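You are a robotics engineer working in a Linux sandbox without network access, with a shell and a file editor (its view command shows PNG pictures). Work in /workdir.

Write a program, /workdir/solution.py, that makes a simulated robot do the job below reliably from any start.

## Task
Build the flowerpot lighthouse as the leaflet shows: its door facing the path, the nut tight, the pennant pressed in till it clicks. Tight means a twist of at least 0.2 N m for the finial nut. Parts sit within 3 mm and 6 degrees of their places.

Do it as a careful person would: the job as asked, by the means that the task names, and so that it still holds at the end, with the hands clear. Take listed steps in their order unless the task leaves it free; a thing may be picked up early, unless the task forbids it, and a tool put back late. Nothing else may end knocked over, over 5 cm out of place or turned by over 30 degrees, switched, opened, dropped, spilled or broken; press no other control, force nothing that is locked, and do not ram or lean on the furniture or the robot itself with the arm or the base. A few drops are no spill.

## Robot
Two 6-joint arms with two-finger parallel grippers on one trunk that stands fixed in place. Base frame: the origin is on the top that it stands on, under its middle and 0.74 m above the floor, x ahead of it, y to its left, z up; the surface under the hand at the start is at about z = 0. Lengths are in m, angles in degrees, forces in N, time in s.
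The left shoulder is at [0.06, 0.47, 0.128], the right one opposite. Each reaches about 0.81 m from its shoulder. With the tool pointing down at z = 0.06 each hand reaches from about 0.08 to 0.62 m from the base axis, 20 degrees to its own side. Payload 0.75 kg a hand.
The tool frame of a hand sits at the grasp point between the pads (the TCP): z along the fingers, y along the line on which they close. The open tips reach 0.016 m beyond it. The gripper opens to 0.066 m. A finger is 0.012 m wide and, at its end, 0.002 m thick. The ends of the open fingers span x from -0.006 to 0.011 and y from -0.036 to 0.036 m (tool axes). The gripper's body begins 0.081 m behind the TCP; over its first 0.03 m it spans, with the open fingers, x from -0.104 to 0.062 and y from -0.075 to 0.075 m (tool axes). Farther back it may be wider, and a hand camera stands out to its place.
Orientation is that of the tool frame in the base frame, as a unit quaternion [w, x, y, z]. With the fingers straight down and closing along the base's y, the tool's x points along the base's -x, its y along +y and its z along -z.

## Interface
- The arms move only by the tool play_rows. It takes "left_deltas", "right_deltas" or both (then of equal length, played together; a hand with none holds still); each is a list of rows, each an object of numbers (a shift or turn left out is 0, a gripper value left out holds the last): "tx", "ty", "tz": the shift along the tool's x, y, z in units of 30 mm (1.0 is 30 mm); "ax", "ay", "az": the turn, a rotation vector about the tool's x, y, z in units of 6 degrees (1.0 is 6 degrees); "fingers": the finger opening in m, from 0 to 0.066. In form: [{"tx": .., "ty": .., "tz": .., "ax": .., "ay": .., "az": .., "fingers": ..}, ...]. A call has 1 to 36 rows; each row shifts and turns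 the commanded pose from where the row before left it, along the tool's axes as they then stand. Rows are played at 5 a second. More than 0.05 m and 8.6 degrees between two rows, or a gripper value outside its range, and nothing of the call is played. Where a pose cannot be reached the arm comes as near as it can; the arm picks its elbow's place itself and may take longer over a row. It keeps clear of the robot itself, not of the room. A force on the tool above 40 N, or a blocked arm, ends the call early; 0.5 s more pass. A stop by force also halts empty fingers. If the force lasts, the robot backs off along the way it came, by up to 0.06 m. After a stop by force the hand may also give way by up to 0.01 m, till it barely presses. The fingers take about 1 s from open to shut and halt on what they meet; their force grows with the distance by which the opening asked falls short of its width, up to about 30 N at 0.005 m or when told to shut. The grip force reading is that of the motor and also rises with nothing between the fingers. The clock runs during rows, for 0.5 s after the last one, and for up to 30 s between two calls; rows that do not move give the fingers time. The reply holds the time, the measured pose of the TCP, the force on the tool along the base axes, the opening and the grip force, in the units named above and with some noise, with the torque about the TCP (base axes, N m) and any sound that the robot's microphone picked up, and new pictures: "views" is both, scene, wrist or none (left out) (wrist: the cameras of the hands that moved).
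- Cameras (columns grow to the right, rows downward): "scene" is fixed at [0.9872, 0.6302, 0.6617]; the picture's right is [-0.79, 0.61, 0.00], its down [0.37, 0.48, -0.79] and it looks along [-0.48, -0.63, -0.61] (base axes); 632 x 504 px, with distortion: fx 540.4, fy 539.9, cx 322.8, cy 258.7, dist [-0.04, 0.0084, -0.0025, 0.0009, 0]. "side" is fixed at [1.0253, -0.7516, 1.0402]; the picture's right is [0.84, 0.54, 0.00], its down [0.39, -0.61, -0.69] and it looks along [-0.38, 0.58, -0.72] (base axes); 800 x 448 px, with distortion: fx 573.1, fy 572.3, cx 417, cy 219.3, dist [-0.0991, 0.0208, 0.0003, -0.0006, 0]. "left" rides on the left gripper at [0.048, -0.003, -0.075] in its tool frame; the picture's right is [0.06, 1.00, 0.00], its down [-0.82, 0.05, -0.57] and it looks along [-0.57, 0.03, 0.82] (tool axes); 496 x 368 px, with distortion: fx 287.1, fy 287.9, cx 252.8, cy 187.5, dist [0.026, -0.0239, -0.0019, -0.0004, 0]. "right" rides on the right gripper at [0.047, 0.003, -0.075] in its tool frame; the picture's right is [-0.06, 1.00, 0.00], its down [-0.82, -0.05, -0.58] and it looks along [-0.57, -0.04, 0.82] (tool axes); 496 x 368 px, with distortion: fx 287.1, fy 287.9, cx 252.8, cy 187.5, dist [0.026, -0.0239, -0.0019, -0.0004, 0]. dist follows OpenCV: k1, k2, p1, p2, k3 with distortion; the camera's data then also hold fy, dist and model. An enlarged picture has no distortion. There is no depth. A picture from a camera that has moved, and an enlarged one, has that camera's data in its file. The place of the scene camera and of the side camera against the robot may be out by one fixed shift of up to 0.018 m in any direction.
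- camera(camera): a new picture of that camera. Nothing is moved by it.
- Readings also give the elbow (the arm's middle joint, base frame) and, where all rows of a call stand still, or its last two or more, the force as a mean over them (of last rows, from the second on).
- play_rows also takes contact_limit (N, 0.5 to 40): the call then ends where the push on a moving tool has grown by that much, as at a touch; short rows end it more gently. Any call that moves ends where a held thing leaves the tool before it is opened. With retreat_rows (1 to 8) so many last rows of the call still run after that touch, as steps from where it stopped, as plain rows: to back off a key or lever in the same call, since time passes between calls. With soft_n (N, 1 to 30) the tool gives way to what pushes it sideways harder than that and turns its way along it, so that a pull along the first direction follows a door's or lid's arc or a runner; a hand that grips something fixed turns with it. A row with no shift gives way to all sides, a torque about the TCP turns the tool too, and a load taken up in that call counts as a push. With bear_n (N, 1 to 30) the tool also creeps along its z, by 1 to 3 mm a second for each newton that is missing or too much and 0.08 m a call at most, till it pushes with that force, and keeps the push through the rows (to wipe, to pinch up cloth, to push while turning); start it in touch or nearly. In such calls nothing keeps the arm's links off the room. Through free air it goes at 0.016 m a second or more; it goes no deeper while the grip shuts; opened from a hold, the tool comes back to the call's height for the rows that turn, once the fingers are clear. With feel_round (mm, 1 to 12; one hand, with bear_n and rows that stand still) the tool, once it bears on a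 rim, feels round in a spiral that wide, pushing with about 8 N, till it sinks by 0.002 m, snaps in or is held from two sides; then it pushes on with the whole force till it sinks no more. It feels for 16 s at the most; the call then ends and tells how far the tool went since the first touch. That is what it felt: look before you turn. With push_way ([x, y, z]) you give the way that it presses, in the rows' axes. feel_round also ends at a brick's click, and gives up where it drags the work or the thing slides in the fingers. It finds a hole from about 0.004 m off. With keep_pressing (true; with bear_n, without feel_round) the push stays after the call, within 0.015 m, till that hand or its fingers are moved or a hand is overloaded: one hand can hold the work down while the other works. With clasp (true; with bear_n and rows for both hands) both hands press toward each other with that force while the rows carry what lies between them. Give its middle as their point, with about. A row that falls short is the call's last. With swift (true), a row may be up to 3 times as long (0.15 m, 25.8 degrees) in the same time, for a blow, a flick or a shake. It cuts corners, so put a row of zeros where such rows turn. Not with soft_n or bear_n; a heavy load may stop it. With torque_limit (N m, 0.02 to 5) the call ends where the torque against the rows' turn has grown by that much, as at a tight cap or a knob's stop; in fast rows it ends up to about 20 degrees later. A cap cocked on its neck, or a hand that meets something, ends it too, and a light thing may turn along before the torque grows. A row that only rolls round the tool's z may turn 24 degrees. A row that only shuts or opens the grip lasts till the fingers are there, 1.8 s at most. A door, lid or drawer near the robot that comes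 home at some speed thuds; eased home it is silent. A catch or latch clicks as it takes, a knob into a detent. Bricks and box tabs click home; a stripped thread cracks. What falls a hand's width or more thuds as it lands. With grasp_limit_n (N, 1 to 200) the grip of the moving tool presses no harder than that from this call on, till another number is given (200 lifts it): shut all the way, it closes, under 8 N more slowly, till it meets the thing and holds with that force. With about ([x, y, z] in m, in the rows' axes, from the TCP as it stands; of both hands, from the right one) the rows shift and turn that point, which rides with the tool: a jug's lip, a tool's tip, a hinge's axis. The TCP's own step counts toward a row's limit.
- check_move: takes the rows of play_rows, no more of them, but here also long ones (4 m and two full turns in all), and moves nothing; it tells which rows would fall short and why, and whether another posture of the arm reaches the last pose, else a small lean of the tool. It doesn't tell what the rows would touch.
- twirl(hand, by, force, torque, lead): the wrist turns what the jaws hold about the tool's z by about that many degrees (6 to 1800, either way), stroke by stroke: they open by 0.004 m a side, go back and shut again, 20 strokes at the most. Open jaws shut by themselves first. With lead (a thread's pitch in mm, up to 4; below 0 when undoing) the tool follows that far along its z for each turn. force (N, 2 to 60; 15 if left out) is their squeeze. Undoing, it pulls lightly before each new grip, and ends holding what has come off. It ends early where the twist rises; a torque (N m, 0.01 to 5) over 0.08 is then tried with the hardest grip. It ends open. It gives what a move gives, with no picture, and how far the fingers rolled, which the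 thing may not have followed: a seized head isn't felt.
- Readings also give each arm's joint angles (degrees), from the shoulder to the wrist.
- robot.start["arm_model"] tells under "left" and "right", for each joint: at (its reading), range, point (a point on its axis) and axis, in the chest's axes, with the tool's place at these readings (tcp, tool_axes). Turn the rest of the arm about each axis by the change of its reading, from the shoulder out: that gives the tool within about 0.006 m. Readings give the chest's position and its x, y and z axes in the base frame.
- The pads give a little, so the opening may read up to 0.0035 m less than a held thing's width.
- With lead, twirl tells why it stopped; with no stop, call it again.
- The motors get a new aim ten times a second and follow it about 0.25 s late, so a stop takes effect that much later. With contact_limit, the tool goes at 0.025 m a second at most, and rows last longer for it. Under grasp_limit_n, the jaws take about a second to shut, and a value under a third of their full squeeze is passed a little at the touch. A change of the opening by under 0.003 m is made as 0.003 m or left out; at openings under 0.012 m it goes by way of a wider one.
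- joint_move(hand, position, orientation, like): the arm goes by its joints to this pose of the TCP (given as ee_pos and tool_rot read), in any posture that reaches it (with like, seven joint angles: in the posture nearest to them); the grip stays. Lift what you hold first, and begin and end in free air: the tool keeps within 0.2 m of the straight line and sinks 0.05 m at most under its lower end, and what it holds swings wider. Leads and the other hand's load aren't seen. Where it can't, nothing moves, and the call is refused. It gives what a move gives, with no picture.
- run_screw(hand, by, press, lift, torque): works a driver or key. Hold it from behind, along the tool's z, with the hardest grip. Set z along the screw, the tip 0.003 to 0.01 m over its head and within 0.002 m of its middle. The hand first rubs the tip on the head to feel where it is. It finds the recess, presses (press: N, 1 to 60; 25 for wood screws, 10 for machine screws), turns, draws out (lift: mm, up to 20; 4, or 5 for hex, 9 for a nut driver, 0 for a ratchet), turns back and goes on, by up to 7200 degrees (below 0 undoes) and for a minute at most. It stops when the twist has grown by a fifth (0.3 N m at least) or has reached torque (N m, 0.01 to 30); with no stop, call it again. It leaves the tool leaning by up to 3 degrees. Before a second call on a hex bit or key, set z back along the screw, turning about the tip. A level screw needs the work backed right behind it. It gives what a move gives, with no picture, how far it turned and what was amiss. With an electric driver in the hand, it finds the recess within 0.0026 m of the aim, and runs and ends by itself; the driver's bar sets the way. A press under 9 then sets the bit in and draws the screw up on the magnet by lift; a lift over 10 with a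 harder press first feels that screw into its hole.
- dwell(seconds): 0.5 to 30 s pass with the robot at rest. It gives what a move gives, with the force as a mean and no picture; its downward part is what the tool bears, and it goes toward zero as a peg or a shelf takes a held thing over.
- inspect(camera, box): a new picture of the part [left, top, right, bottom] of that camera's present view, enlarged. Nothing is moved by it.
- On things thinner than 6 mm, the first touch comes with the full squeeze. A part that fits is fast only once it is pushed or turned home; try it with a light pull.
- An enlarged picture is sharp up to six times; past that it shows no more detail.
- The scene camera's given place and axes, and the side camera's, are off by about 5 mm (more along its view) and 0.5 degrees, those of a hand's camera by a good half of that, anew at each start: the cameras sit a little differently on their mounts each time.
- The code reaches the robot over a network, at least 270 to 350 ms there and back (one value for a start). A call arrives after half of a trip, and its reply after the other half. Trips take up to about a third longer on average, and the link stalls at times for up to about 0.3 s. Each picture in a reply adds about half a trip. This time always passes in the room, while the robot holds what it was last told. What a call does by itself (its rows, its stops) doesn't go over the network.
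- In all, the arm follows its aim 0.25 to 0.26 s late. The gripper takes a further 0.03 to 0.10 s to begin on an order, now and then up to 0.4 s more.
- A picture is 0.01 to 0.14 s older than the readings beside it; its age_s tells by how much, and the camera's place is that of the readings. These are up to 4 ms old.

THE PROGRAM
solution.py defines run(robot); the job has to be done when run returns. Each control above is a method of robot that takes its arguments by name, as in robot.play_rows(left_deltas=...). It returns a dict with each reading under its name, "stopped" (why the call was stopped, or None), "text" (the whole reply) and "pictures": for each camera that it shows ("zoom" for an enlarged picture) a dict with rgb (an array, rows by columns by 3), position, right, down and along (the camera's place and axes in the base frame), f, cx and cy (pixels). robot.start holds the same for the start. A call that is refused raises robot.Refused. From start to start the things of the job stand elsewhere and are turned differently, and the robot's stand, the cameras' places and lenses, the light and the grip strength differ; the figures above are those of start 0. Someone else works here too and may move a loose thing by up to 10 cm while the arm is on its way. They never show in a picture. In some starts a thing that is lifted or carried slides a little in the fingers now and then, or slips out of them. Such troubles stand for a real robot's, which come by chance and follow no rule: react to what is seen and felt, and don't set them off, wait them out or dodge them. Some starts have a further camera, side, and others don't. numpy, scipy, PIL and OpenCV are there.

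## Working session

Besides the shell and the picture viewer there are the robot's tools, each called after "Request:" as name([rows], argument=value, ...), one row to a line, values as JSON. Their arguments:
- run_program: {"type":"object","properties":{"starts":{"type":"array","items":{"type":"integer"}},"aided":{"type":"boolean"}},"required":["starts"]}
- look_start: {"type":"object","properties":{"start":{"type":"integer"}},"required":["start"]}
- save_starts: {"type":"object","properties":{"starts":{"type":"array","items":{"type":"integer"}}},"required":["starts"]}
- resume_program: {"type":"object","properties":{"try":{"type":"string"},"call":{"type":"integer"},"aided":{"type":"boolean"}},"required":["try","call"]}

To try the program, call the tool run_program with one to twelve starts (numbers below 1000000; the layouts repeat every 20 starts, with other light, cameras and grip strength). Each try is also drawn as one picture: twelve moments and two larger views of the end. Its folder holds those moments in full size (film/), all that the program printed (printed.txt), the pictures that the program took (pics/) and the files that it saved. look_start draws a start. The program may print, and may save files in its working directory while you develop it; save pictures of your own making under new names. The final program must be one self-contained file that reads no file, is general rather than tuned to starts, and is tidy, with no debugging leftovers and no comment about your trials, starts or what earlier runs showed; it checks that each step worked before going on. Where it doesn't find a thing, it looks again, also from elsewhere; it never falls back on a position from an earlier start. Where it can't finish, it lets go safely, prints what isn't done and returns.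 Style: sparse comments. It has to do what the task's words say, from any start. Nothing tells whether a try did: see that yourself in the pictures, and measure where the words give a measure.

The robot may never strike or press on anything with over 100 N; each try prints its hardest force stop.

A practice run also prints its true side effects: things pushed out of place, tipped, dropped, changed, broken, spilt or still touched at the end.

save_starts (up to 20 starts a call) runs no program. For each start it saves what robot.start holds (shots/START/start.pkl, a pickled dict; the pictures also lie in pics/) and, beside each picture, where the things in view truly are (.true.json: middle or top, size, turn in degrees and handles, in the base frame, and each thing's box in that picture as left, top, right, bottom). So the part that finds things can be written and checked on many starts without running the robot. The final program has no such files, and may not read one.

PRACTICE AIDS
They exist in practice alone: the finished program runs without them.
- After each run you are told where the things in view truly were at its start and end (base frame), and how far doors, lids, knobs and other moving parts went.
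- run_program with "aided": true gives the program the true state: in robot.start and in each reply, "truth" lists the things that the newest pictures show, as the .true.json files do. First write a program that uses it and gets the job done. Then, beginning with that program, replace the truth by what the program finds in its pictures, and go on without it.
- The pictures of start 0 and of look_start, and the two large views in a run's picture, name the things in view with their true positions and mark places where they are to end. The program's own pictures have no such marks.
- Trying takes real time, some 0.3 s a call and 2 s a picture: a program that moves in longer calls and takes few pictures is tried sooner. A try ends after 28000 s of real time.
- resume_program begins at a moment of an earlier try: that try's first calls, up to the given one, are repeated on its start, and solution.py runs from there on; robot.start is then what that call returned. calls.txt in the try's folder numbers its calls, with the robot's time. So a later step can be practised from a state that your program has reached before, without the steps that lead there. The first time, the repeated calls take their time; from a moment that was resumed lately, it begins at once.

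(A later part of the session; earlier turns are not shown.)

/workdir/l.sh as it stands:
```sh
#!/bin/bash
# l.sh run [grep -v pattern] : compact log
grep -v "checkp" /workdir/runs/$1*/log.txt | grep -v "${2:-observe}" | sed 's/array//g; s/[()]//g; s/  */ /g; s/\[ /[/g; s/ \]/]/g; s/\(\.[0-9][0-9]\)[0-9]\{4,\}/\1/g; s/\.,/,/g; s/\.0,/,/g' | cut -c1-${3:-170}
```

Request:
run_program(starts=[8003,8005,8010,8011,8012,8013,8014,8015,8016,8017,8018,8019])

```text
start 8003: the program ran to its end; ended at 2095 s after 1035 calls; force stops 0; side effects: none; picture: runs/058_start8003/film.png
truly, at the start (base frame, m): lighthouse base middle [0.543, -0.099, 0.116], turned -62.0 degrees; large tower pot middle [0.425, -0.315, 0.04], turned 90.0 degrees; medium tower pot middle [0.538, -0.282, 0.036], turned -1.0 degrees; small tower pot middle [0.543, -0.497, 0.031], turned 104.0 degrees; wooden spacer middle [0.618, -0.513, 0.009], turned 2.0 degrees; wooden spacer middle [0.6, -0.31, 0.028], turned -152.0 degrees; gallery saucer middle [0.341, 0.191, 0.012], turned -76.0 degrees; lamp bead middle [0.401, 0.096, 0.02], turned 67.0 degrees; lantern tube middle [0.606, 0.301, 0.022], turned -2.0 degrees; lantern roof middle [0.425, 0.179, 0.019], turned -55.0 degrees; toy hut middle [0.675, 0.109, 0.016], turned -173.0 degrees; toy tree middle [0.46, 0.072, 0.04], turned 166.0 degrees; finial nut middle [0.629, 0.205, 0.022], turned -160.0 degrees; blue pennant middle [0.537, 0.307, 0.005], turned 43.0 degrees; leaflet middle [0.186, -0.093, 0.133], turned 96.0 degrees; ware board middle [0.498, 0.172, 0.012], turned 89.0 degrees
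truly, at the end (base frame, m): lighthouse base middle [0.386, -0.062, 0.116], turned 72.0 degrees; large tower pot middle [0.386, -0.061, 0.055], turned 70.0 degrees; medium tower pot middle [0.387, -0.062, 0.102], turned 6.0 degrees; small tower pot middle [0.386, -0.062, 0.149], turned 162.0 degrees; wooden spacer middle [0.386, -0.061, 0.105], turned 83.0 degrees; wooden spacer middle [0.386, -0.061, 0.148], turned -145.0 degrees; gallery saucer middle [0.386, -0.062, 0.179], turned -117.0 degrees; lamp bead middle [0.387, -0.062, 0.188], turned 114.0 degrees; lantern tube middle [0.387, -0.062, 0.193], turned -154.0 degrees; lantern roof middle [0.387, -0.063, 0.213], turned -4.0 degrees; toy hut middle [0.419, 0.002, 0.044], turned 72.0 degrees; toy tree middle [0.383, -0.134, 0.043], turned -132.0 degrees; finial nut middle [0.386, -0.062, 0.236], turned 178.0 degrees; blue pennant middle [0.39, -0.051, 0.262], turned 70.0 degrees; tea towel middle [0.316, 0.453, 0.018], its own corners [[0.325, 0.44, 0.001], [0.371, 0.542, 0.007], [0.364, 0.537, 0.014], [0.209, 0.378, 0.001]], 30% lying open; ware board middle [0.5, -0.37, 0.005], turned 90.0 degrees
cpu 495.20346715399995

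start 8005: the program ran to its end; ended at 2011 s after 1002 calls; force stops 0; side effects: none; picture: runs/058_start8005/film.png
truly, at the start (base frame, m): lighthouse base middle [0.51, 0.0, 0.116], turned 90.0 degrees; large tower pot middle [0.459, -0.175, 0.04], turned 113.0 degrees; medium tower pot middle [0.473, -0.376, 0.036], turned -50.0 degrees; small tower pot middle [0.644, -0.289, 0.031], turned -107.0 degrees; wooden spacer middle [0.619, -0.391, 0.028], turned 176.0 degrees; wooden spacer middle [0.558, -0.38, 0.028], turned 9.0 degrees; gallery saucer middle [0.372, 0.292, 0.016], turned -106.0 degrees; lamp bead middle [0.365, 0.379, 0.02], turned 104.0 degrees; lantern tube middle [0.541, 0.206, 0.025], turned 30.0 degrees; lantern roof middle [0.653, 0.27, 0.014], turned 55.0 degrees; toy hut middle [0.607, 0.36, 0.029], turned 37.0 degrees; toy tree middle [0.518, 0.326, 0.04], turned -48.0 degrees; finial nut middle [0.435, 0.419, 0.012], turned 173.0 degrees; blue pennant middle [0.453, 0.142, 0.01], turned 6.0 degrees; leaflet middle [0.215, -0.042, 0.133], turned 85.0 degrees; ware board middle [0.496, -0.279, 0.005], turned 85.0 degrees
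truly, at the end (base frame, m): lighthouse base middle [0.437, 0.009, 0.116], turned 163.0 degrees; large tower pot middle [0.437, 0.009, 0.055], turned 164.0 degrees; medium tower pot middle [0.437, 0.009, 0.102], turned 42.0 degrees; small tower pot middle [0.437, 0.009, 0.149], turned -112.0 degrees; wooden spacer middle [0.437, 0.009, 0.105], turned -79.0 degrees; wooden spacer middle [0.437, 0.01, 0.148], turned 107.0 degrees; gallery saucer middle [0.436, 0.01, 0.179], turned -50.0 degrees; lamp bead middle [0.437, 0.009, 0.188], turned 146.0 degrees; lantern tube middle [0.437, 0.009, 0.193], turned 47.0 degrees; lantern roof middle [0.437, 0.01, 0.213], turned -40.0 degrees; toy hut middle [0.372, 0.041, 0.044], turned -17.0 degrees; toy tree middle [0.509, 0.006, 0.043], turned 127.0 degrees; finial nut middle [0.437, 0.009, 0.236], turned -7.0 degrees; blue pennant middle [0.425, 0.013, 0.262], turned 161.0 degrees; tea towel middle [0.317, 0.554, 0.018], its own corners [[0.324, 0.54, 0.001], [0.37, 0.646, 0.005], [0.362, 0.639, 0.014], [0.209, 0.478, 0.001]], 30% lying open; ware board middle [0.5, 0.27, 0.012], turned 90.0 degrees
cpu 466.930753588

start 8010: the program ran to its end; ended at 2160 s after 1097 calls; force stops 0; side effects: none; picture: runs/058_start8010/film.png
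truly, at the start (base frame, m): lighthouse base middle [0.497, -0.003, 0.116], turned 88.0 degrees; large tower pot middle [0.63, -0.346, 0.04], turned 2.0 degrees; medium tower pot middle [0.431, -0.295, 0.036], turned -99.0 degrees; small tower pot middle [0.516, -0.163, 0.032], turned -3.0 degrees; wooden spacer middle [0.511, -0.358, 0.028], turned -32.0 degrees; wooden spacer middle [0.652, -0.148, 0.019], turned -61.0 degrees; gallery saucer middle [0.388, 0.263, 0.016], turned 11.0 degrees; lamp bead middle [0.332, 0.342, 0.011], turned 62.0 degrees; lantern tube middle [0.563, 0.137, 0.022], turned -132.0 degrees; lantern roof middle [0.444, 0.162, 0.019], turned -67.0 degrees; toy hut middle [0.612, 0.216, 0.029], turned -75.0 degrees; toy tree middle [0.644, 0.281, 0.04], turned -142.0 degrees; finial nut middle [0.434, 0.403, 0.017], turned 172.0 degrees; blue pennant middle [0.556, 0.323, 0.013], turned -145.0 degrees; ware board middle [0.513, 0.268, 0.012], turned 89.0 degrees; leaflet middle [0.213, -0.036, 0.133], turned 84.0 degrees
truly, at the end (base frame, m): lighthouse base middle [0.45, 0.011, 0.116], turned 172.0 degrees; large tower pot middle [0.451, 0.011, 0.055], turned 172.0 degrees; medium tower pot middle [0.45, 0.011, 0.102], turned 13.0 degrees; small tower pot middle [0.451, 0.011, 0.149], turned 59.0 degrees; wooden spacer middle [0.45, 0.011, 0.148], turned 86.0 degrees; wooden spacer middle [0.45, 0.011, 0.105], turned -66.0 degrees; gallery saucer middle [0.451, 0.011, 0.179], turned 74.0 degrees; lamp bead middle [0.451, 0.011, 0.188], turned 119.0 degrees; lantern tube middle [0.452, 0.011, 0.193], turned -160.0 degrees; lantern roof middle [0.451, 0.011, 0.213], turned -14.0 degrees; toy hut middle [0.382, 0.033, 0.044],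 turned 172.0 degrees; toy tree middle [0.522, 0.02, 0.043], turned 163.0 degrees; finial nut middle [0.45, 0.011, 0.236], turned 51.0 degrees; blue pennant middle [0.439, 0.013, 0.262], turned 172.0 degrees; tea towel middle [0.317, 0.554, 0.018], its own corners [[0.324, 0.54, 0.001], [0.37, 0.646, 0.005], [0.362, 0.639, 0.014], [0.209, 0.478, 0.001]], 30% lying open; ware board middle [0.501, -0.28, 0.005], turned 93.0 degrees
cpu 439.51710502

start 8011: the program ran to its end; ended at 1994 s after 1023 calls; force stops 0; side effects: none; picture: runs/058_start8011/film.png
truly, at the start (base frame, m): lighthouse base middle [0.472, -0.104, 0.116], turned 90.0 degrees; large tower pot middle [0.43, -0.315, 0.04], turned -44.0 degrees; medium tower pot middle [0.489, -0.473, 0.036], turned -87.0 degrees; small tower pot middle [0.617, -0.327, 0.032], turned -43.0 degrees; wooden spacer middle [0.534, -0.376, 0.028], turned -120.0 degrees; wooden spacer middle [0.602, -0.479, 0.028], turned -154.0 degrees; gallery saucer middle [0.376, 0.151, 0.016], turned 5.0 degrees; lamp bead middle [0.385, 0.244, 0.02], turned 131.0 degrees; lantern tube middle [0.425, 0.036, 0.021], turned -168.0 degrees; lantern roof middle [0.582, 0.285, 0.019], turned 96.0 degrees; toy hut middle [0.549, 0.029, 0.024], turned -76.0 degrees; toy tree middle [0.538, 0.213, 0.04], turned 98.0 degrees; finial nut middle [0.432, 0.303, 0.017], turned 70.0 degrees; blue pennant middle [0.48, 0.049, 0.01], turned -51.0 degrees; leaflet middle [0.196, -0.087, 0.133], turned 83.0 degrees; ware board middle [0.5, 0.17, 0.012], turned 90.0 degrees
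truly, at the end (base frame, m): lighthouse base middle [0.385, -0.106, 0.116], turned 69.0 degrees; large tower pot middle [0.385, -0.106, 0.055], turned 70.0 degrees; medium tower pot middle [0.385, -0.106, 0.102], turned -62.0 degrees; small tower pot middle [0.385, -0.106, 0.149], turned -35.0 degrees; wooden spacer middle [0.385, -0.106, 0.148], turned -101.0 degrees; wooden spacer middle [0.385, -0.106, 0.105], turned -123.0 degrees; gallery saucer middle [0.385, -0.107, 0.179], turned 69.0 degrees; lamp bead middle [0.386, -0.107, 0.188], turned 68.0 degrees; lantern tube middle [0.384, -0.106, 0.193], turned 168.0 degrees; lantern roof middle [0.385, -0.106, 0.213], turned 102.0 degrees; toy hut middle [0.421, -0.044, 0.044], turned -111.0 degrees; toy tree middle [0.377, -0.178, 0.043], turned 80.0 degrees; finial nut middle [0.385, -0.106, 0.236], turned -46.0 degrees; blue pennant middle [0.389, -0.095, 0.262], turned 72.0 degrees; tea towel middle [0.317, 0.454, 0.018], its own corners [[0.324, 0.44, 0.001], [0.37, 0.546, 0.005], [0.362, 0.539, 0.014], [0.209, 0.378, 0.001]], 30% lying open; ware board middle [0.488, -0.388, 0.005], turned 91.0 degrees
cpu 504.445446842

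start 8012: the program ran to its end; ended at 2329 s after 1142 calls; force stops 0; side effects: none; picture: runs/058_start8012/film.png
truly, at the start (base frame, m): lighthouse base middle [0.538, -0.1, 0.116], turned -141.0 degrees; large tower pot middle [0.511, -0.279, 0.04], turned -86.0 degrees; medium tower pot middle [0.507, -0.478, 0.036], turned -171.0 degrees; small tower pot middle [0.61, -0.334, 0.032], turned -148.0 degrees; wooden spacer middle [0.596, -0.25, 0.028], turned -86.0 degrees; wooden spacer middle [0.655, -0.256, 0.028], turned -60.0 degrees; gallery saucer middle [0.44, 0.112, 0.016], turned 0.0 degrees; lamp bead middle [0.423, 0.27, 0.02], turned -129.0 degrees; lantern tube middle [0.698, 0.205, 0.025], turned -178.0 degrees; lantern roof middle [0.562, 0.18, 0.019], turned 96.0 degrees; toy hut middle [0.605, 0.117, 0.029], turned -54.0 degrees; toy tree middle [0.631, 0.227, 0.04], turned -126.0 degrees; finial nut middle [0.489, 0.192, 0.022], turned 166.0 degrees; blue pennant middle [0.608, 0.296, 0.008], turned -64.0 degrees; leaflet middle [0.171, 0.83, 0.133], turned 90.0 degrees; tea towel middle [0.367, 0.454, 0.018], its own corners [[0.374, 0.441, 0.001], [0.42, 0.546, 0.005], [0.411, 0.539, 0.014], [0.259, 0.378, 0.001]], 30% lying open
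truly, at the end (base frame, m): lighthouse base middle [0.444, -0.021, 0.116], turned 167.0 degrees; large tower pot middle [0.444, -0.022, 0.055], turned 167.0 degrees; medium tower pot middle [0.445, -0.022, 0.102], turned -41.0 degrees; small tower pot middle [0.444, -0.022, 0.149], turned -142.0 degrees; wooden spacer middle [0.445, -0.022, 0.105], turned -71.0 degrees; wooden spacer middle [0.444, -0.021, 0.148], turned -53.0 degrees; gallery saucer middle [0.444, -0.022, 0.179], turned 12.0 degrees; lamp bead middle [0.445, -0.021, 0.188], turned 60.0 degrees; lantern tube middle [0.443, -0.023, 0.193], turned 102.0 degrees; lantern roof middle [0.444, -0.022, 0.213], turned 101.0 degrees; toy hut middle [0.378, 0.006, 0.044], turned 166.0 degrees; toy tree middle [0.516, -0.02, 0.043], turned -174.0 degrees; finial nut middle [0.444, -0.021, 0.236], turned 78.0 degrees; blue pennant middle [0.432, -0.019, 0.262], turned 170.0 degrees; tea towel middle [0.367, 0.454, 0.018], its own corners [[0.374, 0.441, 0.001], [0.42, 0.546, 0.005], [0.411, 0.539, 0.014], [0.259, 0.378, 0.001]], 30% lying open; ware board middle [0.544, -0.364, 0.005], turned 95.0 degrees
the hut is not where it should be
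the right arm stopped: stopped in row 10 (right hand): the held thing left the tool; the commanded pose is now the measured one
the right arm stopped: stopped in row 9 (right hand): the held thing left the tool; the commanded pose is now the measured one
the left arm stopped: stopped in row 3 (left hand): the held thing left the tool; the commanded pose is now the measured one
the left arm stopped: stopped in row 4 (left hand): the held thing left the tool; the commanded pose is now the measured one
cpu 535.138014339

start 8013: the program ran to its end; ended at 2102 s after 1042 calls; force stops 0; side effects: none; picture: runs/058_start8013/film.png
truly, at the start (base frame, m): lighthouse base middle [0.476, -0.087, 0.116], turned 163.0 degrees; large tower pot middle [0.656, -0.422, 0.038], turned 15.0 degrees; medium tower pot middle [0.463, -0.438, 0.036], turned 175.0 degrees; small tower pot middle [0.624, -0.315, 0.032], turned 32.0 degrees; wooden spacer middle [0.548, -0.276, 0.028], turned -89.0 degrees; wooden spacer middle [0.542, -0.464, 0.028], turned -64.0 degrees; gallery saucer middle [0.39, 0.171, 0.016], turned -132.0 degrees; lamp bead middle [0.263, 0.131, 0.011], turned -110.0 degrees; lantern tube middle [0.651, 0.123, 0.022], turned -92.0 degrees; lantern roof middle [0.469, 0.08, 0.019], turned 167.0 degrees; toy hut middle [0.566, 0.301, 0.026], turned 151.0 degrees; toy tree middle [0.456, 0.282, 0.04], turned 70.0 degrees; finial nut middle [0.563, 0.217, 0.022], turned -94.0 degrees; blue pennant middle [0.621, 0.278, 0.013], turned -108.0 degrees; leaflet middle [0.187, -0.124, 0.133], turned 89.0 degrees; ware board middle [0.5, 0.17, 0.012], turned 90.0 degrees
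truly, at the end (base frame, m): lighthouse base middle [0.411, -0.039, 0.116], turned 165.0 degrees; large tower pot middle [0.41, -0.04, 0.055], turned 162.0 degrees; medium tower pot middle [0.411, -0.039, 0.102], turned 127.0 degrees; small tower pot middle [0.41, -0.039, 0.149], turned 34.0 degrees; wooden spacer middle [0.411, -0.039, 0.105], turned -63.0 degrees; wooden spacer middle [0.411, -0.039, 0.148], turned -43.0 degrees; gallery saucer middle [0.411, -0.04, 0.179], turned -75.0 degrees; lamp bead middle [0.411, -0.039, 0.188], turned -151.0 degrees; lantern tube middle [0.412, -0.04, 0.193], turned -165.0 degrees; lantern roof middle [0.411, -0.04, 0.213], turned -162.0 degrees; toy hut middle [0.345, -0.009, 0.044], turned -15.0 degrees; toy tree middle [0.483, -0.039, 0.043], turned -115.0 degrees; finial nut middle [0.411, -0.039, 0.236], turned 176.0 degrees; blue pennant middle [0.399, -0.036, 0.262], turned 165.0 degrees; tea towel middle [0.317, 0.454, 0.018], its own corners [[0.324, 0.44, 0.001], [0.37, 0.546, 0.005], [0.362, 0.539, 0.014], [0.209, 0.378, 0.001]], 30% lying open; ware board middle [0.499, -0.391, 0.005], turned 92.0 degrees
cpu 458.26445442100004

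start 8014: the program ran to its end; ended at 2118 s after 1087 calls; force stops 0; side effects: none; picture: runs/058_start8014/film.png
truly, at the start (base frame, m): lighthouse base middle [0.471, -0.038, 0.116], turned -178.0 degrees; large tower pot middle [0.442, -0.237, 0.04], turned -62.0 degrees; medium tower pot middle [0.486, -0.388, 0.036], turned -38.0 degrees; small tower pot middle [0.647, -0.428, 0.029], turned -137.0 degrees; wooden spacer middle [0.635, -0.29, 0.028], turned 48.0 degrees; wooden spacer middle [0.565, -0.379, 0.028], turned 176.0 degrees; gallery saucer middle [0.398, 0.144, 0.016], turned 63.0 degrees; lamp bead middle [0.317, 0.251, 0.011], turned 162.0 degrees; lantern tube middle [0.598, 0.314, 0.025], turned 60.0 degrees; lantern roof middle [0.637, 0.119, 0.019], turned -120.0 degrees; toy hut middle [0.638, 0.24, 0.029], turned 156.0 degrees; toy tree middle [0.48, 0.321, 0.031], turned 126.0 degrees; finial nut middle [0.534, 0.233, 0.022], turned -140.0 degrees; blue pennant middle [0.535, 0.162, 0.013], turned 112.0 degrees; leaflet middle [0.232, -0.054, 0.133], turned 92.0 degrees; ware board middle [0.496, -0.321, 0.005], turned 88.0 degrees
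truly, at the end (base frame, m): lighthouse base middle [0.428, -0.038, 0.116], turned 90.0 degrees; large tower pot middle [0.428, -0.039, 0.055], turned 88.0 degrees; medium tower pot middle [0.428, -0.038, 0.102], turned 105.0 degrees; small tower pot middle [0.428, -0.038, 0.149], turned -98.0 degrees; wooden spacer middle [0.428, -0.038, 0.105], turned 96.0 degrees; wooden spacer middle [0.428, -0.038, 0.148], turned -58.0 degrees; gallery saucer middle [0.428, -0.038, 0.179], turned 154.0 degrees; lamp bead middle [0.428, -0.038, 0.188], turned -139.0 degrees; lantern tube middle [0.427, -0.039, 0.193], turned -70.0 degrees; lantern roof middle [0.428, -0.038, 0.213], turned -159.0 degrees; toy hut middle [0.441, 0.033, 0.044], turned 90.0 degrees; toy tree middle [0.445, -0.108, 0.043], turned -119.0 degrees; finial nut middle [0.428, -0.038, 0.236], turned 127.0 degrees; blue pennant middle [0.429, -0.026, 0.262], turned 89.0 degrees; tea towel middle [0.317, 0.504, 0.018], its own corners [[0.324, 0.49, 0.001], [0.37, 0.596, 0.005], [0.362, 0.589, 0.014], [0.209, 0.428, 0.001]], 30% lying open; ware board middle [0.496, -0.321, 0.005], turned 88.0 degrees
the right arm stopped: stopped in row 11 (right hand): the held thing left the tool; the commanded pose is now the measured one
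the left arm stopped: stopped in row 8 (left hand): the held thing left the tool; the commanded pose is now the measured one
cpu 447.39768139200004

start 8015: the program ran to its end; ended at 2042 s after 1054 calls; force stops 0; side effects: none; picture: runs/058_start8015/film.png
truly, at the start (base frame, m): lighthouse base middle [0.502, -0.1, 0.116], turned -3.0 degrees; large tower pot middle [0.429, -0.447, 0.04], turned -42.0 degrees; medium tower pot middle [0.651, -0.466, 0.032], turned -133.0 degrees; small tower pot middle [0.633, -0.315, 0.032], turned -22.0 degrees; wooden spacer middle [0.436, -0.361, 0.028], turned -76.0 degrees; wooden spacer middle [0.592, -0.383, 0.028], turned -65.0 degrees; gallery saucer middle [0.421, 0.112, 0.016], turned 178.0 degrees; lamp bead middle [0.364, 0.272, 0.02], turned -108.0 degrees; lantern tube middle [0.655, 0.147, 0.021], turned -175.0 degrees; lantern roof middle [0.591, 0.271, 0.019], turned -71.0 degrees; toy hut middle [0.424, 0.325, 0.016], turned 98.0 degrees; toy tree middle [0.426, 0.226, 0.04], turned 73.0 degrees; finial nut middle [0.614, 0.064, 0.022], turned 61.0 degrees; blue pennant middle [0.55, 0.026, 0.004], turned -66.0 degrees; leaflet middle [0.193, -0.08, 0.133], turned 88.0 degrees; ware board middle [0.5, 0.17, 0.012], turned 90.0 degrees
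truly, at the end (base frame, m): lighthouse base middle [0.387, -0.062, 0.116], turned 78.0 degrees; large tower pot middle [0.386, -0.063, 0.055], turned 79.0 degrees; medium tower pot middle [0.387, -0.062, 0.102], turned -89.0 degrees; small tower pot middle [0.387, -0.062, 0.149], turned -12.0 degrees; wooden spacer middle [0.387, -0.062, 0.105], turned -70.0 degrees; wooden spacer middle [0.387, -0.062, 0.148], turned -23.0 degrees; gallery saucer middle [0.387, -0.062, 0.179], turned -121.0 degrees; lamp bead middle [0.387, -0.062, 0.188], turned -38.0 degrees; lantern tube middle [0.386, -0.062, 0.193], turned 127.0 degrees; lantern roof middle [0.387, -0.063, 0.213], turned -46.0 degrees; toy hut middle [0.414, 0.004, 0.044], turned -102.0 degrees; toy tree middle [0.39, -0.134, 0.043], turned -24.0 degrees; finial nut middle [0.387, -0.062, 0.236], turned 66.0 degrees; blue pennant middle [0.39, -0.051, 0.262], turned 78.0 degrees; tea towel middle [0.317, 0.454, 0.018], its own corners [[0.324, 0.44, 0.001], [0.37, 0.546, 0.005], [0.362, 0.539, 0.014], [0.209, 0.378, 0.001]], 30% lying open; ware board middle [0.503, -0.352, 0.005], turned 89.0 degrees
the left arm stopped: stopped in row 9 (left hand): the held thing left the tool; the commanded pose is now the measured one
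cpu 429.541037884

start 8016: the program ran to its end; ended at 1955 s after 1020 calls; force stops 0; side effects: none; picture: runs/058_start8016/film.png
truly, at the start (base frame, m): lighthouse base middle [0.537, -0.012, 0.116], turned 161.0 degrees; large tower pot middle [0.52, -0.281, 0.04], turned -12.0 degrees; medium tower pot middle [0.425, -0.33, 0.036], turned 90.0 degrees; small tower pot middle [0.619, -0.353, 0.032], turned 17.0 degrees; wooden spacer middle [0.594, -0.189, 0.028], turned -84.0 degrees; wooden spacer middle [0.457, -0.401, 0.019], turned 100.0 degrees; gallery saucer middle [0.368, 0.361, 0.016], turned 6.0 degrees; lamp bead middle [0.415, 0.289, 0.02], turned -107.0 degrees; lantern tube middle [0.49, 0.178, 0.025], turned 88.0 degrees; lantern roof middle [0.496, 0.268, 0.019], turned 5.0 degrees; toy hut middle [0.613, 0.333, 0.029], turned -171.0 degrees; toy tree middle [0.536, 0.344, 0.04], turned -24.0 degrees; finial nut middle [0.547, 0.207, 0.022], turned -156.0 degrees; blue pennant middle [0.591, 0.2, 0.013], turned 126.0 degrees; leaflet middle [0.189, -0.011, 0.133], turned 83.0 degrees; ware board middle [0.492, 0.253, 0.012], turned 88.0 degrees
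truly, at the end (base frame, m): lighthouse base middle [0.412, 0.042, 0.116], turned 165.0 degrees; large tower pot middle [0.412, 0.043, 0.055], turned 164.0 degrees; medium tower pot middle [0.412, 0.042, 0.102], turned -159.0 degrees; small tower pot middle [0.411, 0.042, 0.149], turned 35.0 degrees; wooden spacer middle [0.412, 0.043, 0.105], turned -82.0 degrees; wooden spacer middle [0.412, 0.043, 0.148], turned -145.0 degrees; gallery saucer middle [0.412, 0.042, 0.179], turned -132.0 degrees; lamp bead middle [0.412, 0.042, 0.188], turned 66.0 degrees; lantern tube middle [0.412, 0.043, 0.193], turned -47.0 degrees; lantern roof middle [0.412, 0.042, 0.213], turned -174.0 degrees; toy hut middle [0.346, 0.072, 0.044], turned 165.0 degrees; toy tree middle [0.484, 0.042, 0.043], turned -116.0 degrees; finial nut middle [0.412, 0.042, 0.236], turned 132.0 degrees; blue pennant middle [0.4, 0.045, 0.262], turned 165.0 degrees; tea towel middle [0.317, 0.554, 0.018], its own corners [[0.324, 0.54, 0.001], [0.37, 0.646, 0.005], [0.362, 0.639, 0.014], [0.209, 0.478, 0.001]], 30% lying open; ware board middle [0.5, -0.27, 0.005], turned 90.0 degrees
cpu 434.295816121

start 8017: the program ran to its end; ended at 2017 s after 1081 calls; force stops 0; side effects: none; picture: runs/058_start8017/film.png
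truly, at the start (base frame, m): lighthouse base middle [0.57, 0.045, 0.116], turned 159.0 degrees; large tower pot middle [0.656, -0.252, 0.038], turned 46.0 degrees; medium tower pot middle [0.467, -0.24, 0.036], turned -94.0 degrees; small tower pot middle [0.657, -0.142, 0.029], turned -16.0 degrees; wooden spacer middle [0.535, -0.273, 0.028], turned 139.0 degrees; wooden spacer middle [0.46, -0.311, 0.028], turned -46.0 degrees; gallery saucer middle [0.365, 0.358, 0.016], turned 73.0 degrees; lamp bead middle [0.349, 0.428, 0.011], turned -43.0 degrees; lantern tube middle [0.646, 0.204, 0.021], turned -33.0 degrees; lantern roof middle [0.486, 0.225, 0.019], turned 21.0 degrees; toy hut middle [0.595, 0.435, 0.029], turned 132.0 degrees; toy tree middle [0.499, 0.438, 0.04], turned 11.0 degrees; finial nut middle [0.453, 0.351, 0.022], turned -132.0 degrees; blue pennant middle [0.519, 0.282, 0.013], turned 171.0 degrees; ware board middle [0.503, 0.332, 0.012], turned 90.0 degrees; tea towel middle [0.317, 0.604, 0.018], its own corners [[0.324, 0.591, 0.001], [0.37, 0.696, 0.005], [0.361, 0.689, 0.014], [0.209, 0.528, 0.001]], 30% lying open
truly, at the end (base frame, m): lighthouse base middle [0.446, 0.016, 0.116], turned 179.0 degrees; large tower pot middle [0.445, 0.016, 0.055], turned 179.0 degrees; medium tower pot middle [0.445, 0.015, 0.102], turned -3.0 degrees; small tower pot middle [0.445, 0.016, 0.149], turned -17.0 degrees; wooden spacer middle [0.446, 0.016, 0.105], turned 53.0 degrees; wooden spacer middle [0.446, 0.016, 0.148], turned 65.0 degrees; gallery saucer middle [0.446, 0.016, 0.179], turned -105.0 degrees; lamp bead middle [0.446, 0.016, 0.188], turned -150.0 degrees; lantern tube middle [0.446, 0.016, 0.193], turned -87.0 degrees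; lantern roof middle [0.445, 0.016, 0.213], turned 74.0 degrees; toy hut middle [0.375, 0.029, 0.044], turned 0.0 degrees; toy tree middle [0.516, 0.033, 0.043], turned -152.0 degrees; finial nut middle [0.446, 0.016, 0.236], turned 97.0 degrees; blue pennant middle [0.434, 0.016, 0.262], turned 176.0 degrees; tea towel middle [0.317, 0.604, 0.018], its own corners [[0.324, 0.591, 0.001], [0.37, 0.696, 0.005], [0.361, 0.689, 0.014], [0.209, 0.528, 0.001]], 30% lying open; ware board middle [0.503, 0.332, 0.012], turned 90.0 degrees
cpu 439.547394823

start 8018: the program ran to its end; ended at 2122 s after 1090 calls; force stops 0; side effects: none; picture: runs/058_start8018/film.png
truly, at the start (base frame, m): lighthouse base middle [0.529, 0.008, 0.116], turned 160.0 degrees; large tower pot middle [0.424, -0.248, 0.04], turned 139.0 degrees; medium tower pot middle [0.447, -0.36, 0.036], turned -91.0 degrees; small tower pot middle [0.625, -0.265, 0.032], turned 161.0 degrees; wooden spacer middle [0.599, -0.41, 0.009], turned 179.0 degrees; wooden spacer middle [0.587, -0.178, 0.028], turned -1.0 degrees; gallery saucer middle [0.34, 0.305, 0.012], turned -97.0 degrees; lamp bead middle [0.323, 0.371, 0.011], turned -47.0 degrees; lantern tube middle [0.546, 0.398, 0.023], turned -102.0 degrees; lantern roof middle [0.442, 0.165, 0.019], turned 35.0 degrees; toy hut middle [0.625, 0.176, 0.029], turned 26.0 degrees; toy tree middle [0.638, 0.349, 0.04], turned 144.0 degrees; finial nut middle [0.509, 0.117, 0.011], turned 146.0 degrees; blue pennant middle [0.437, 0.281, 0.013], turned 83.0 degrees; leaflet middle [0.214, 0.011, 0.133], turned 91.0 degrees; ware board middle [0.491, -0.275, 0.005], turned 94.0 degrees
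truly, at the end (base frame, m): lighthouse base middle [0.434, -0.002, 0.116], turned 173.0 degrees; large tower pot middle [0.434, -0.003, 0.055], turned 173.0 degrees; medium tower pot middle [0.433, -0.003, 0.102], turned 150.0 degrees; small tower pot middle [0.434, -0.003, 0.149], turned 158.0 degrees; wooden spacer middle [0.433, -0.003, 0.148], turned -84.0 degrees; wooden spacer middle [0.433, -0.003, 0.105], turned 4.0 degrees; gallery saucer middle [0.433, -0.002, 0.179], turned -145.0 degrees; lamp bead middle [0.433, -0.003, 0.188], turned 139.0 degrees; lantern tube middle [0.433, -0.004, 0.193], turned 82.0 degrees; lantern roof middle [0.433, -0.003, 0.213], turned 87.0 degrees; toy hut middle [0.364, 0.017, 0.044], turned -6.0 degrees; toy tree middle [0.505, 0.007, 0.043], turned 69.0 degrees; finial nut middle [0.434, -0.002, 0.236], turned -93.0 degrees; blue pennant middle [0.422, -0.001, 0.262], turned 173.0 degrees; tea towel middle [0.317, 0.554, 0.018], its own corners [[0.324, 0.54, 0.001], [0.37, 0.646, 0.005], [0.362, 0.639, 0.014], [0.209, 0.478, 0.001]], 30% lying open; ware board middle [0.491, -0.275, 0.005], turned 94.0 degrees
cpu 443.26001997599997

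start 8019: the program ran to its end; ended at 2110 s after 1061 calls; force stops 0; side effects: none; picture: runs/058_start8019/film.png
truly, at the start (base frame, m): lighthouse base middle [0.578, -0.087, 0.116], turned 144.0 degrees; large tower pot middle [0.479, -0.32, 0.04], turned 95.0 degrees; medium tower pot middle [0.488, -0.434, 0.036], turned 95.0 degrees; small tower pot middle [0.625, -0.48, 0.032], turned -114.0 degrees; wooden spacer middle [0.641, -0.392, 0.028], turned -31.0 degrees; wooden spacer middle [0.562, -0.409, 0.028], turned -172.0 degrees; gallery saucer middle [0.465, 0.095, 0.016], turned 90.0 degrees; lamp bead middle [0.442, 0.178, 0.02], turned 49.0 degrees; lantern tube middle [0.55, 0.095, 0.025], turned 90.0 degrees; lantern roof middle [0.574, 0.176, 0.019], turned -99.0 degrees; toy hut middle [0.684, 0.074, 0.029], turned -89.0 degrees; toy tree middle [0.664, 0.241, 0.04], turned 80.0 degrees; finial nut middle [0.586, 0.304, 0.017], turned 1.0 degrees; blue pennant middle [0.502, 0.177, 0.013], turned 61.0 degrees; leaflet middle [0.281, 0.0, 0.133], turned 89.0 degrees; ware board middle [0.55, 0.17, 0.012], turned 90.0 degrees
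truly, at the end (base frame, m): lighthouse base middle [0.501, -0.036, 0.116], turned 175.0 degrees; large tower pot middle [0.501, -0.036, 0.055], turned 174.0 degrees; medium tower pot middle [0.501, -0.036, 0.102], turned -136.0 degrees; small tower pot middle [0.501, -0.036, 0.149], turned -17.0 degrees; wooden spacer middle [0.5, -0.037, 0.105], turned -36.0 degrees; wooden spacer middle [0.501, -0.036, 0.148], turned -60.0 degrees; gallery saucer middle [0.501, -0.037, 0.179], turned 109.0 degrees; lamp bead middle [0.501, -0.036, 0.188], turned 60.0 degrees; lantern tube middle [0.501, -0.036, 0.193], turned 116.0 degrees; lantern roof middle [0.501, -0.037, 0.213], turned -74.0 degrees; toy hut middle [0.431, -0.018, 0.044], turned 175.0 degrees; toy tree middle [0.572, -0.024, 0.043], turned 23.0 degrees; finial nut middle [0.501, -0.036, 0.236], turned -85.0 degrees; blue pennant middle [0.489, -0.035, 0.262], turned 175.0 degrees; tea towel middle [0.367, 0.454, 0.018], its own corners [[0.374, 0.44, 0.001], [0.42, 0.546, 0.005], [0.412, 0.539, 0.014], [0.259, 0.378, 0.001]], 30% lying open; ware board middle [0.558, -0.368, 0.005], turned 95.0 degrees
cpu 429.052430481
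```

```bash
cd /workdir; rm -rf ref/src_b; cp -r src ref/src_b; cat dev/verify.py; python3 dev/verify.py <<'E'
8003 386 -62 72 386 -61 55 70 419 2 44 72 383 -134 43 390 -51 262 70 387 -62 193 236
8005 437 9 163 437 9 55 164 372 41 44 -17 509 6 43 425 13 262 161 437 9 193 236
8010 450 11 172 451 11 55 172 382 33 44 172 522 20 43 439 13 262 172 452 11 193 236
8011 385 -106 69 385 -106 55 70 421 -44 44 -111 377 -178 43 389 -95 262 72 384 -106 193 236
8012 444 -21 167 444 -22 55 167 378 6 44 166 516 -20 43 432 -19 262 170 443 -23 193 236
8013 411 -39 165 410 -40 55 162 345 -9 44 -15 483 -39 43 399 -36 262 165 412 -40 193 236
8014 428 -38 90 428 -39 55 88 441 33 44 90 445 -108 43 429 -26 262 89 427 -39 193 236
8015 387 -62 78 386 -63 55 79 414 4 44 -102 390 -134 43 390 -51 262 78 386 -62 193 236
8016 412 42 165 412 43 55 164 346 72 44 165 484 42 43 400 45 262 165 412 43 193 236
8017 446 16 179 445 16 55 179 375 29 44 0 516 33 43 434 16 262 176 446 16 193 236
8018 434 -2 173 434 -3 55 173 364 17 44 -6 505 7 43 422 -1 262 173 433 -4 193 236
8019 501 -36 175 501 -36 55 174 431 -18 44 175 572 -24 43 489 -35 262 175 501 -36 193 236
E
for r in runs/058_*; do echo $r $(grep -c "heard.*snap" $r/log.txt) snap, $(grep -c "heard.*\(thud\|crash\|crack\)" $r/log.txt) thud, $(grep -c TROUBLE $r/log.txt) trouble, $(grep -c "seen" $r/log.txt) looks, $(grep -c narrow $r/log.txt) narrow; done; for s in 8012 8014 8015; do echo $s; ./l.sh 058_start$s 'observe' 140 | grep "TROUBLE\|find \|heard\|swing" | grep -v "push\|snap"; done
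```

```text
import sys,numpy as np
# line: start  base(x y yaw) large(x y z yaw) hut(x y z yaw) tree(x y z) pennant(x y z yaw) tube(x y z) nut(z)
w=lambda a,p=360:(a+p/2)%p-p/2
for l in sys.stdin:
    if not l.strip(): continue
    s,*v=l.split(); v=np.array(v,float); b=v[:2]; a=np.radians(v[2]); R=np.array([[np.cos(a),np.sin(a)],[-np.sin(a),np.cos(a)]])
    f=lambda p:R@(p-b)
    print(s,'large',f(v[3:5]).round(1),v[5],w(v[6]-v[2]),'| hut',(f(v[7:9])-(71,-12)).round(1),v[9],w(v[10]-v[2],180),'| tree',(f(v[11:13])-(-69.8,-18.2)).round(1),v[13],
      '| pennant',f(v[14:16]).round(1),v[16],w(v[17]-v[2]),'| tube',f(v[18:20]).round(1),v[20],'| nut',v[21])
8003 large [1.  0.3] 55.0 -2.0 | hut [0.1 0.4] 44.0 0.0 | tree [ 0.4 -1.2] 43.0 | pennant [11.7 -0.4] 262.0 -2.0 | tube [ 0.3 -1. ] 193.0 | nut 236.0
8005 large [0. 0.] 55.0 1.0 | hut [0.5 0.4] 44.0 0.0 | tree [0.1 0. ] 43.0 | pennant [12.6 -0.3] 262.0 -2.0 | tube [0. 0.] 193.0 | nut 236.0
8010 large [-1.  -0.1] 55.0 0.0 | hut [-0.6 -0.3] 44.0 0.0 | tree [-0.2 -0.7] 43.0 | pennant [11.2 -0.4] 262.0 0.0 | tube [-2.  -0.3] 193.0 | nut 236.0
8011 large [0. 0.] 55.0 1.0 | hut [-0.2  0.6] 44.0 0.0 | tree [-0.3 -0.1] 43.0 | pennant [11.7  0.2] 262.0 3.0 | tube [-0.4  0.9] 193.0 | nut 236.0
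8012 large [-0.2  1. ] 55.0 0.0 | hut [-0.6  0.5] 44.0 -1.0 | tree [-0.1  1. ] 43.0 | pennant [12.1  0.8] 262.0 3.0 | tube [0.5 2.2] 193.0 | nut 236.0
8013 large [0.7 1.2] 55.0 -3.0 | hut [0.5 0.1] 44.0 0.0 | tree [ 0.3 -0.4] 43.0 | pennant [12.4  0.2] 262.0 0.0 | tube [-1.2  0.7] 193.0 | nut 236.0
8014 large [-1. -0.] 55.0 -2.0 | hut [ 0. -1.] 44.0 0.0 | tree [-0.2  1.2] 43.0 | pennant [12. -1.] 262.0 -1.0 | tube [-1.  1.] 193.0 | nut 236.0
8015 large [-1.2  0.8] 55.0 1.0 | hut [-0.8 -0.7] 44.0 0.0 | tree [-0.   0.3] 43.0 | pennant [11.4 -0.6] 262.0 0.0 | tube [-0.2  1. ] 193.0 | nut 236.0
8016 large [ 0.3 -1. ] 55.0 -1.0 | hut [0.5 0.1] 44.0 0.0 | tree [ 0.3 -0.4] 43.0 | pennant [12.4  0.2] 262.0 0.0 | tube [ 0.3 -1. ] 193.0 | nut 236.0
8017 large [1. 0.] 55.0 0.0 | hut [0.2 0.2] 44.0 1.0 | tree [ 0.1 -0. ] 43.0 | pennant [12.   0.2] 262.0 -3.0 | tube [0. 0.] 193.0 | nut 236.0
8018 large [-0.1  1. ] 55.0 0.0 | hut [0.8 1.7] 44.0 1.0 | tree [0.4 0.6] 43.0 | pennant [12.   0.5] 262.0 0.0 | tube [0.7 2.1] 193.0 | nut 236.0
8019 large [0. 0.] 55.0 -1.0 | hut [0.3 0.2] 44.0 0.0 | tree [0.1 0.1] 43.0 | pennant [12.  0.] 262.0 0.0 | tube [0. 0.] 193.0 | nut 236.0
runs/058_start8003 1 snap, 0 thud, 0 trouble, 47 looks, 0 narrow
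runs/058_start8005 1 snap, 0 thud, 0 trouble, 41 looks, 0 narrow
runs/058_start8010 1 snap, 0 thud, 0 trouble, 45 looks, 0 narrow
runs/058_start8011 1 snap, 0 thud, 0 trouble, 41 looks, 0 narrow
runs/058_start8012 1 snap, 0 thud, 5 trouble, 44 looks, 0 narrow
runs/058_start8013 1 snap, 0 thud, 0 trouble, 45 looks, 0 narrow
runs/058_start8014 1 snap, 1 thud, 2 trouble, 44 looks, 0 narrow
runs/058_start8015 1 snap, 0 thud, 1 trouble, 44 looks, 0 narrow
runs/058_start8016 1 snap, 0 thud, 0 trouble, 39 looks, 0 narrow
runs/058_start8017 1 snap, 0 thud, 0 trouble, 43 looks, 0 narrow
runs/058_start8018 1 snap, 0 thud, 0 trouble, 47 looks, 0 narrow
runs/058_start8019 1 snap, 0 thud, 0 trouble, 41 looks, 0 narrow
8012
[132 276s] find hut 0.09 [604.9 116.6 27.5] 0 was [604.9 116.6 27.5] []
[134 276s] find hut 0.75 [668.4 140.6 27.2] 0 was [604.9 116.6 27.5] []
[871 1756s] TROUBLE the right arm stopped: stopped in row 10 right hand: the held thing left the tool; the commanded pose is now the measure
[913 1839s] TROUBLE the right arm stopped: stopped in row 9 right hand: the held thing left the tool; the commanded pose is now the measured
[984 1968s] find pennant 0.71 [602.2 304. 5.] 90 was [608. 296.3 6.5] []
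[1000 2017s] TROUBLE the left arm stopped: stopped in row 3 left hand: the held thing left the tool; the commanded pose is now the measured 
[1011 2035s] find pennant 0.68 [600.1 301.6 5.5] 92 was [594.5 306.2 7.2] []
[1027 2073s] TROUBLE the left arm stopped: stopped in row 4 left hand: the held thing left the tool; the commanded pose is now the measured 
[1039 2091s] find pennant 0.69 [598.6 300.9 5.7] 96 was [590.3 308.3 6.2] []
8014
[351 664s] !! ['heard: thud', 'stopped in row 11 right hand: the held thing left the tool; the commanded pose is now the measured one'] stop
[352 665s] TROUBLE the right arm stopped: stopped in row 11 right hand: the held thing left the tool; the commanded pose is now the measured
[363 678s] find spacer 0.18 [428.7 -39.1 175.2] 0 was [526.8 -225.4 257.7] []
[365 678s] find spacer 0.77 [544.5 -285.9 16.5] 89 was [526.8 -225.4 257.7] []
[633 1142s] TROUBLE the left arm stopped: stopped in row 8 left hand: the held thing left the tool; the commanded pose is now the measured o
8015
[594 1086s] TROUBLE the left arm stopped: stopped in row 9 left hand: the held thing left the tool; the commanded pose is now the measured o
[616 1124s] find base 0.74 [385.2 -60.2 115.6] 0 was [382.4 -62.1 115.8] []
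```

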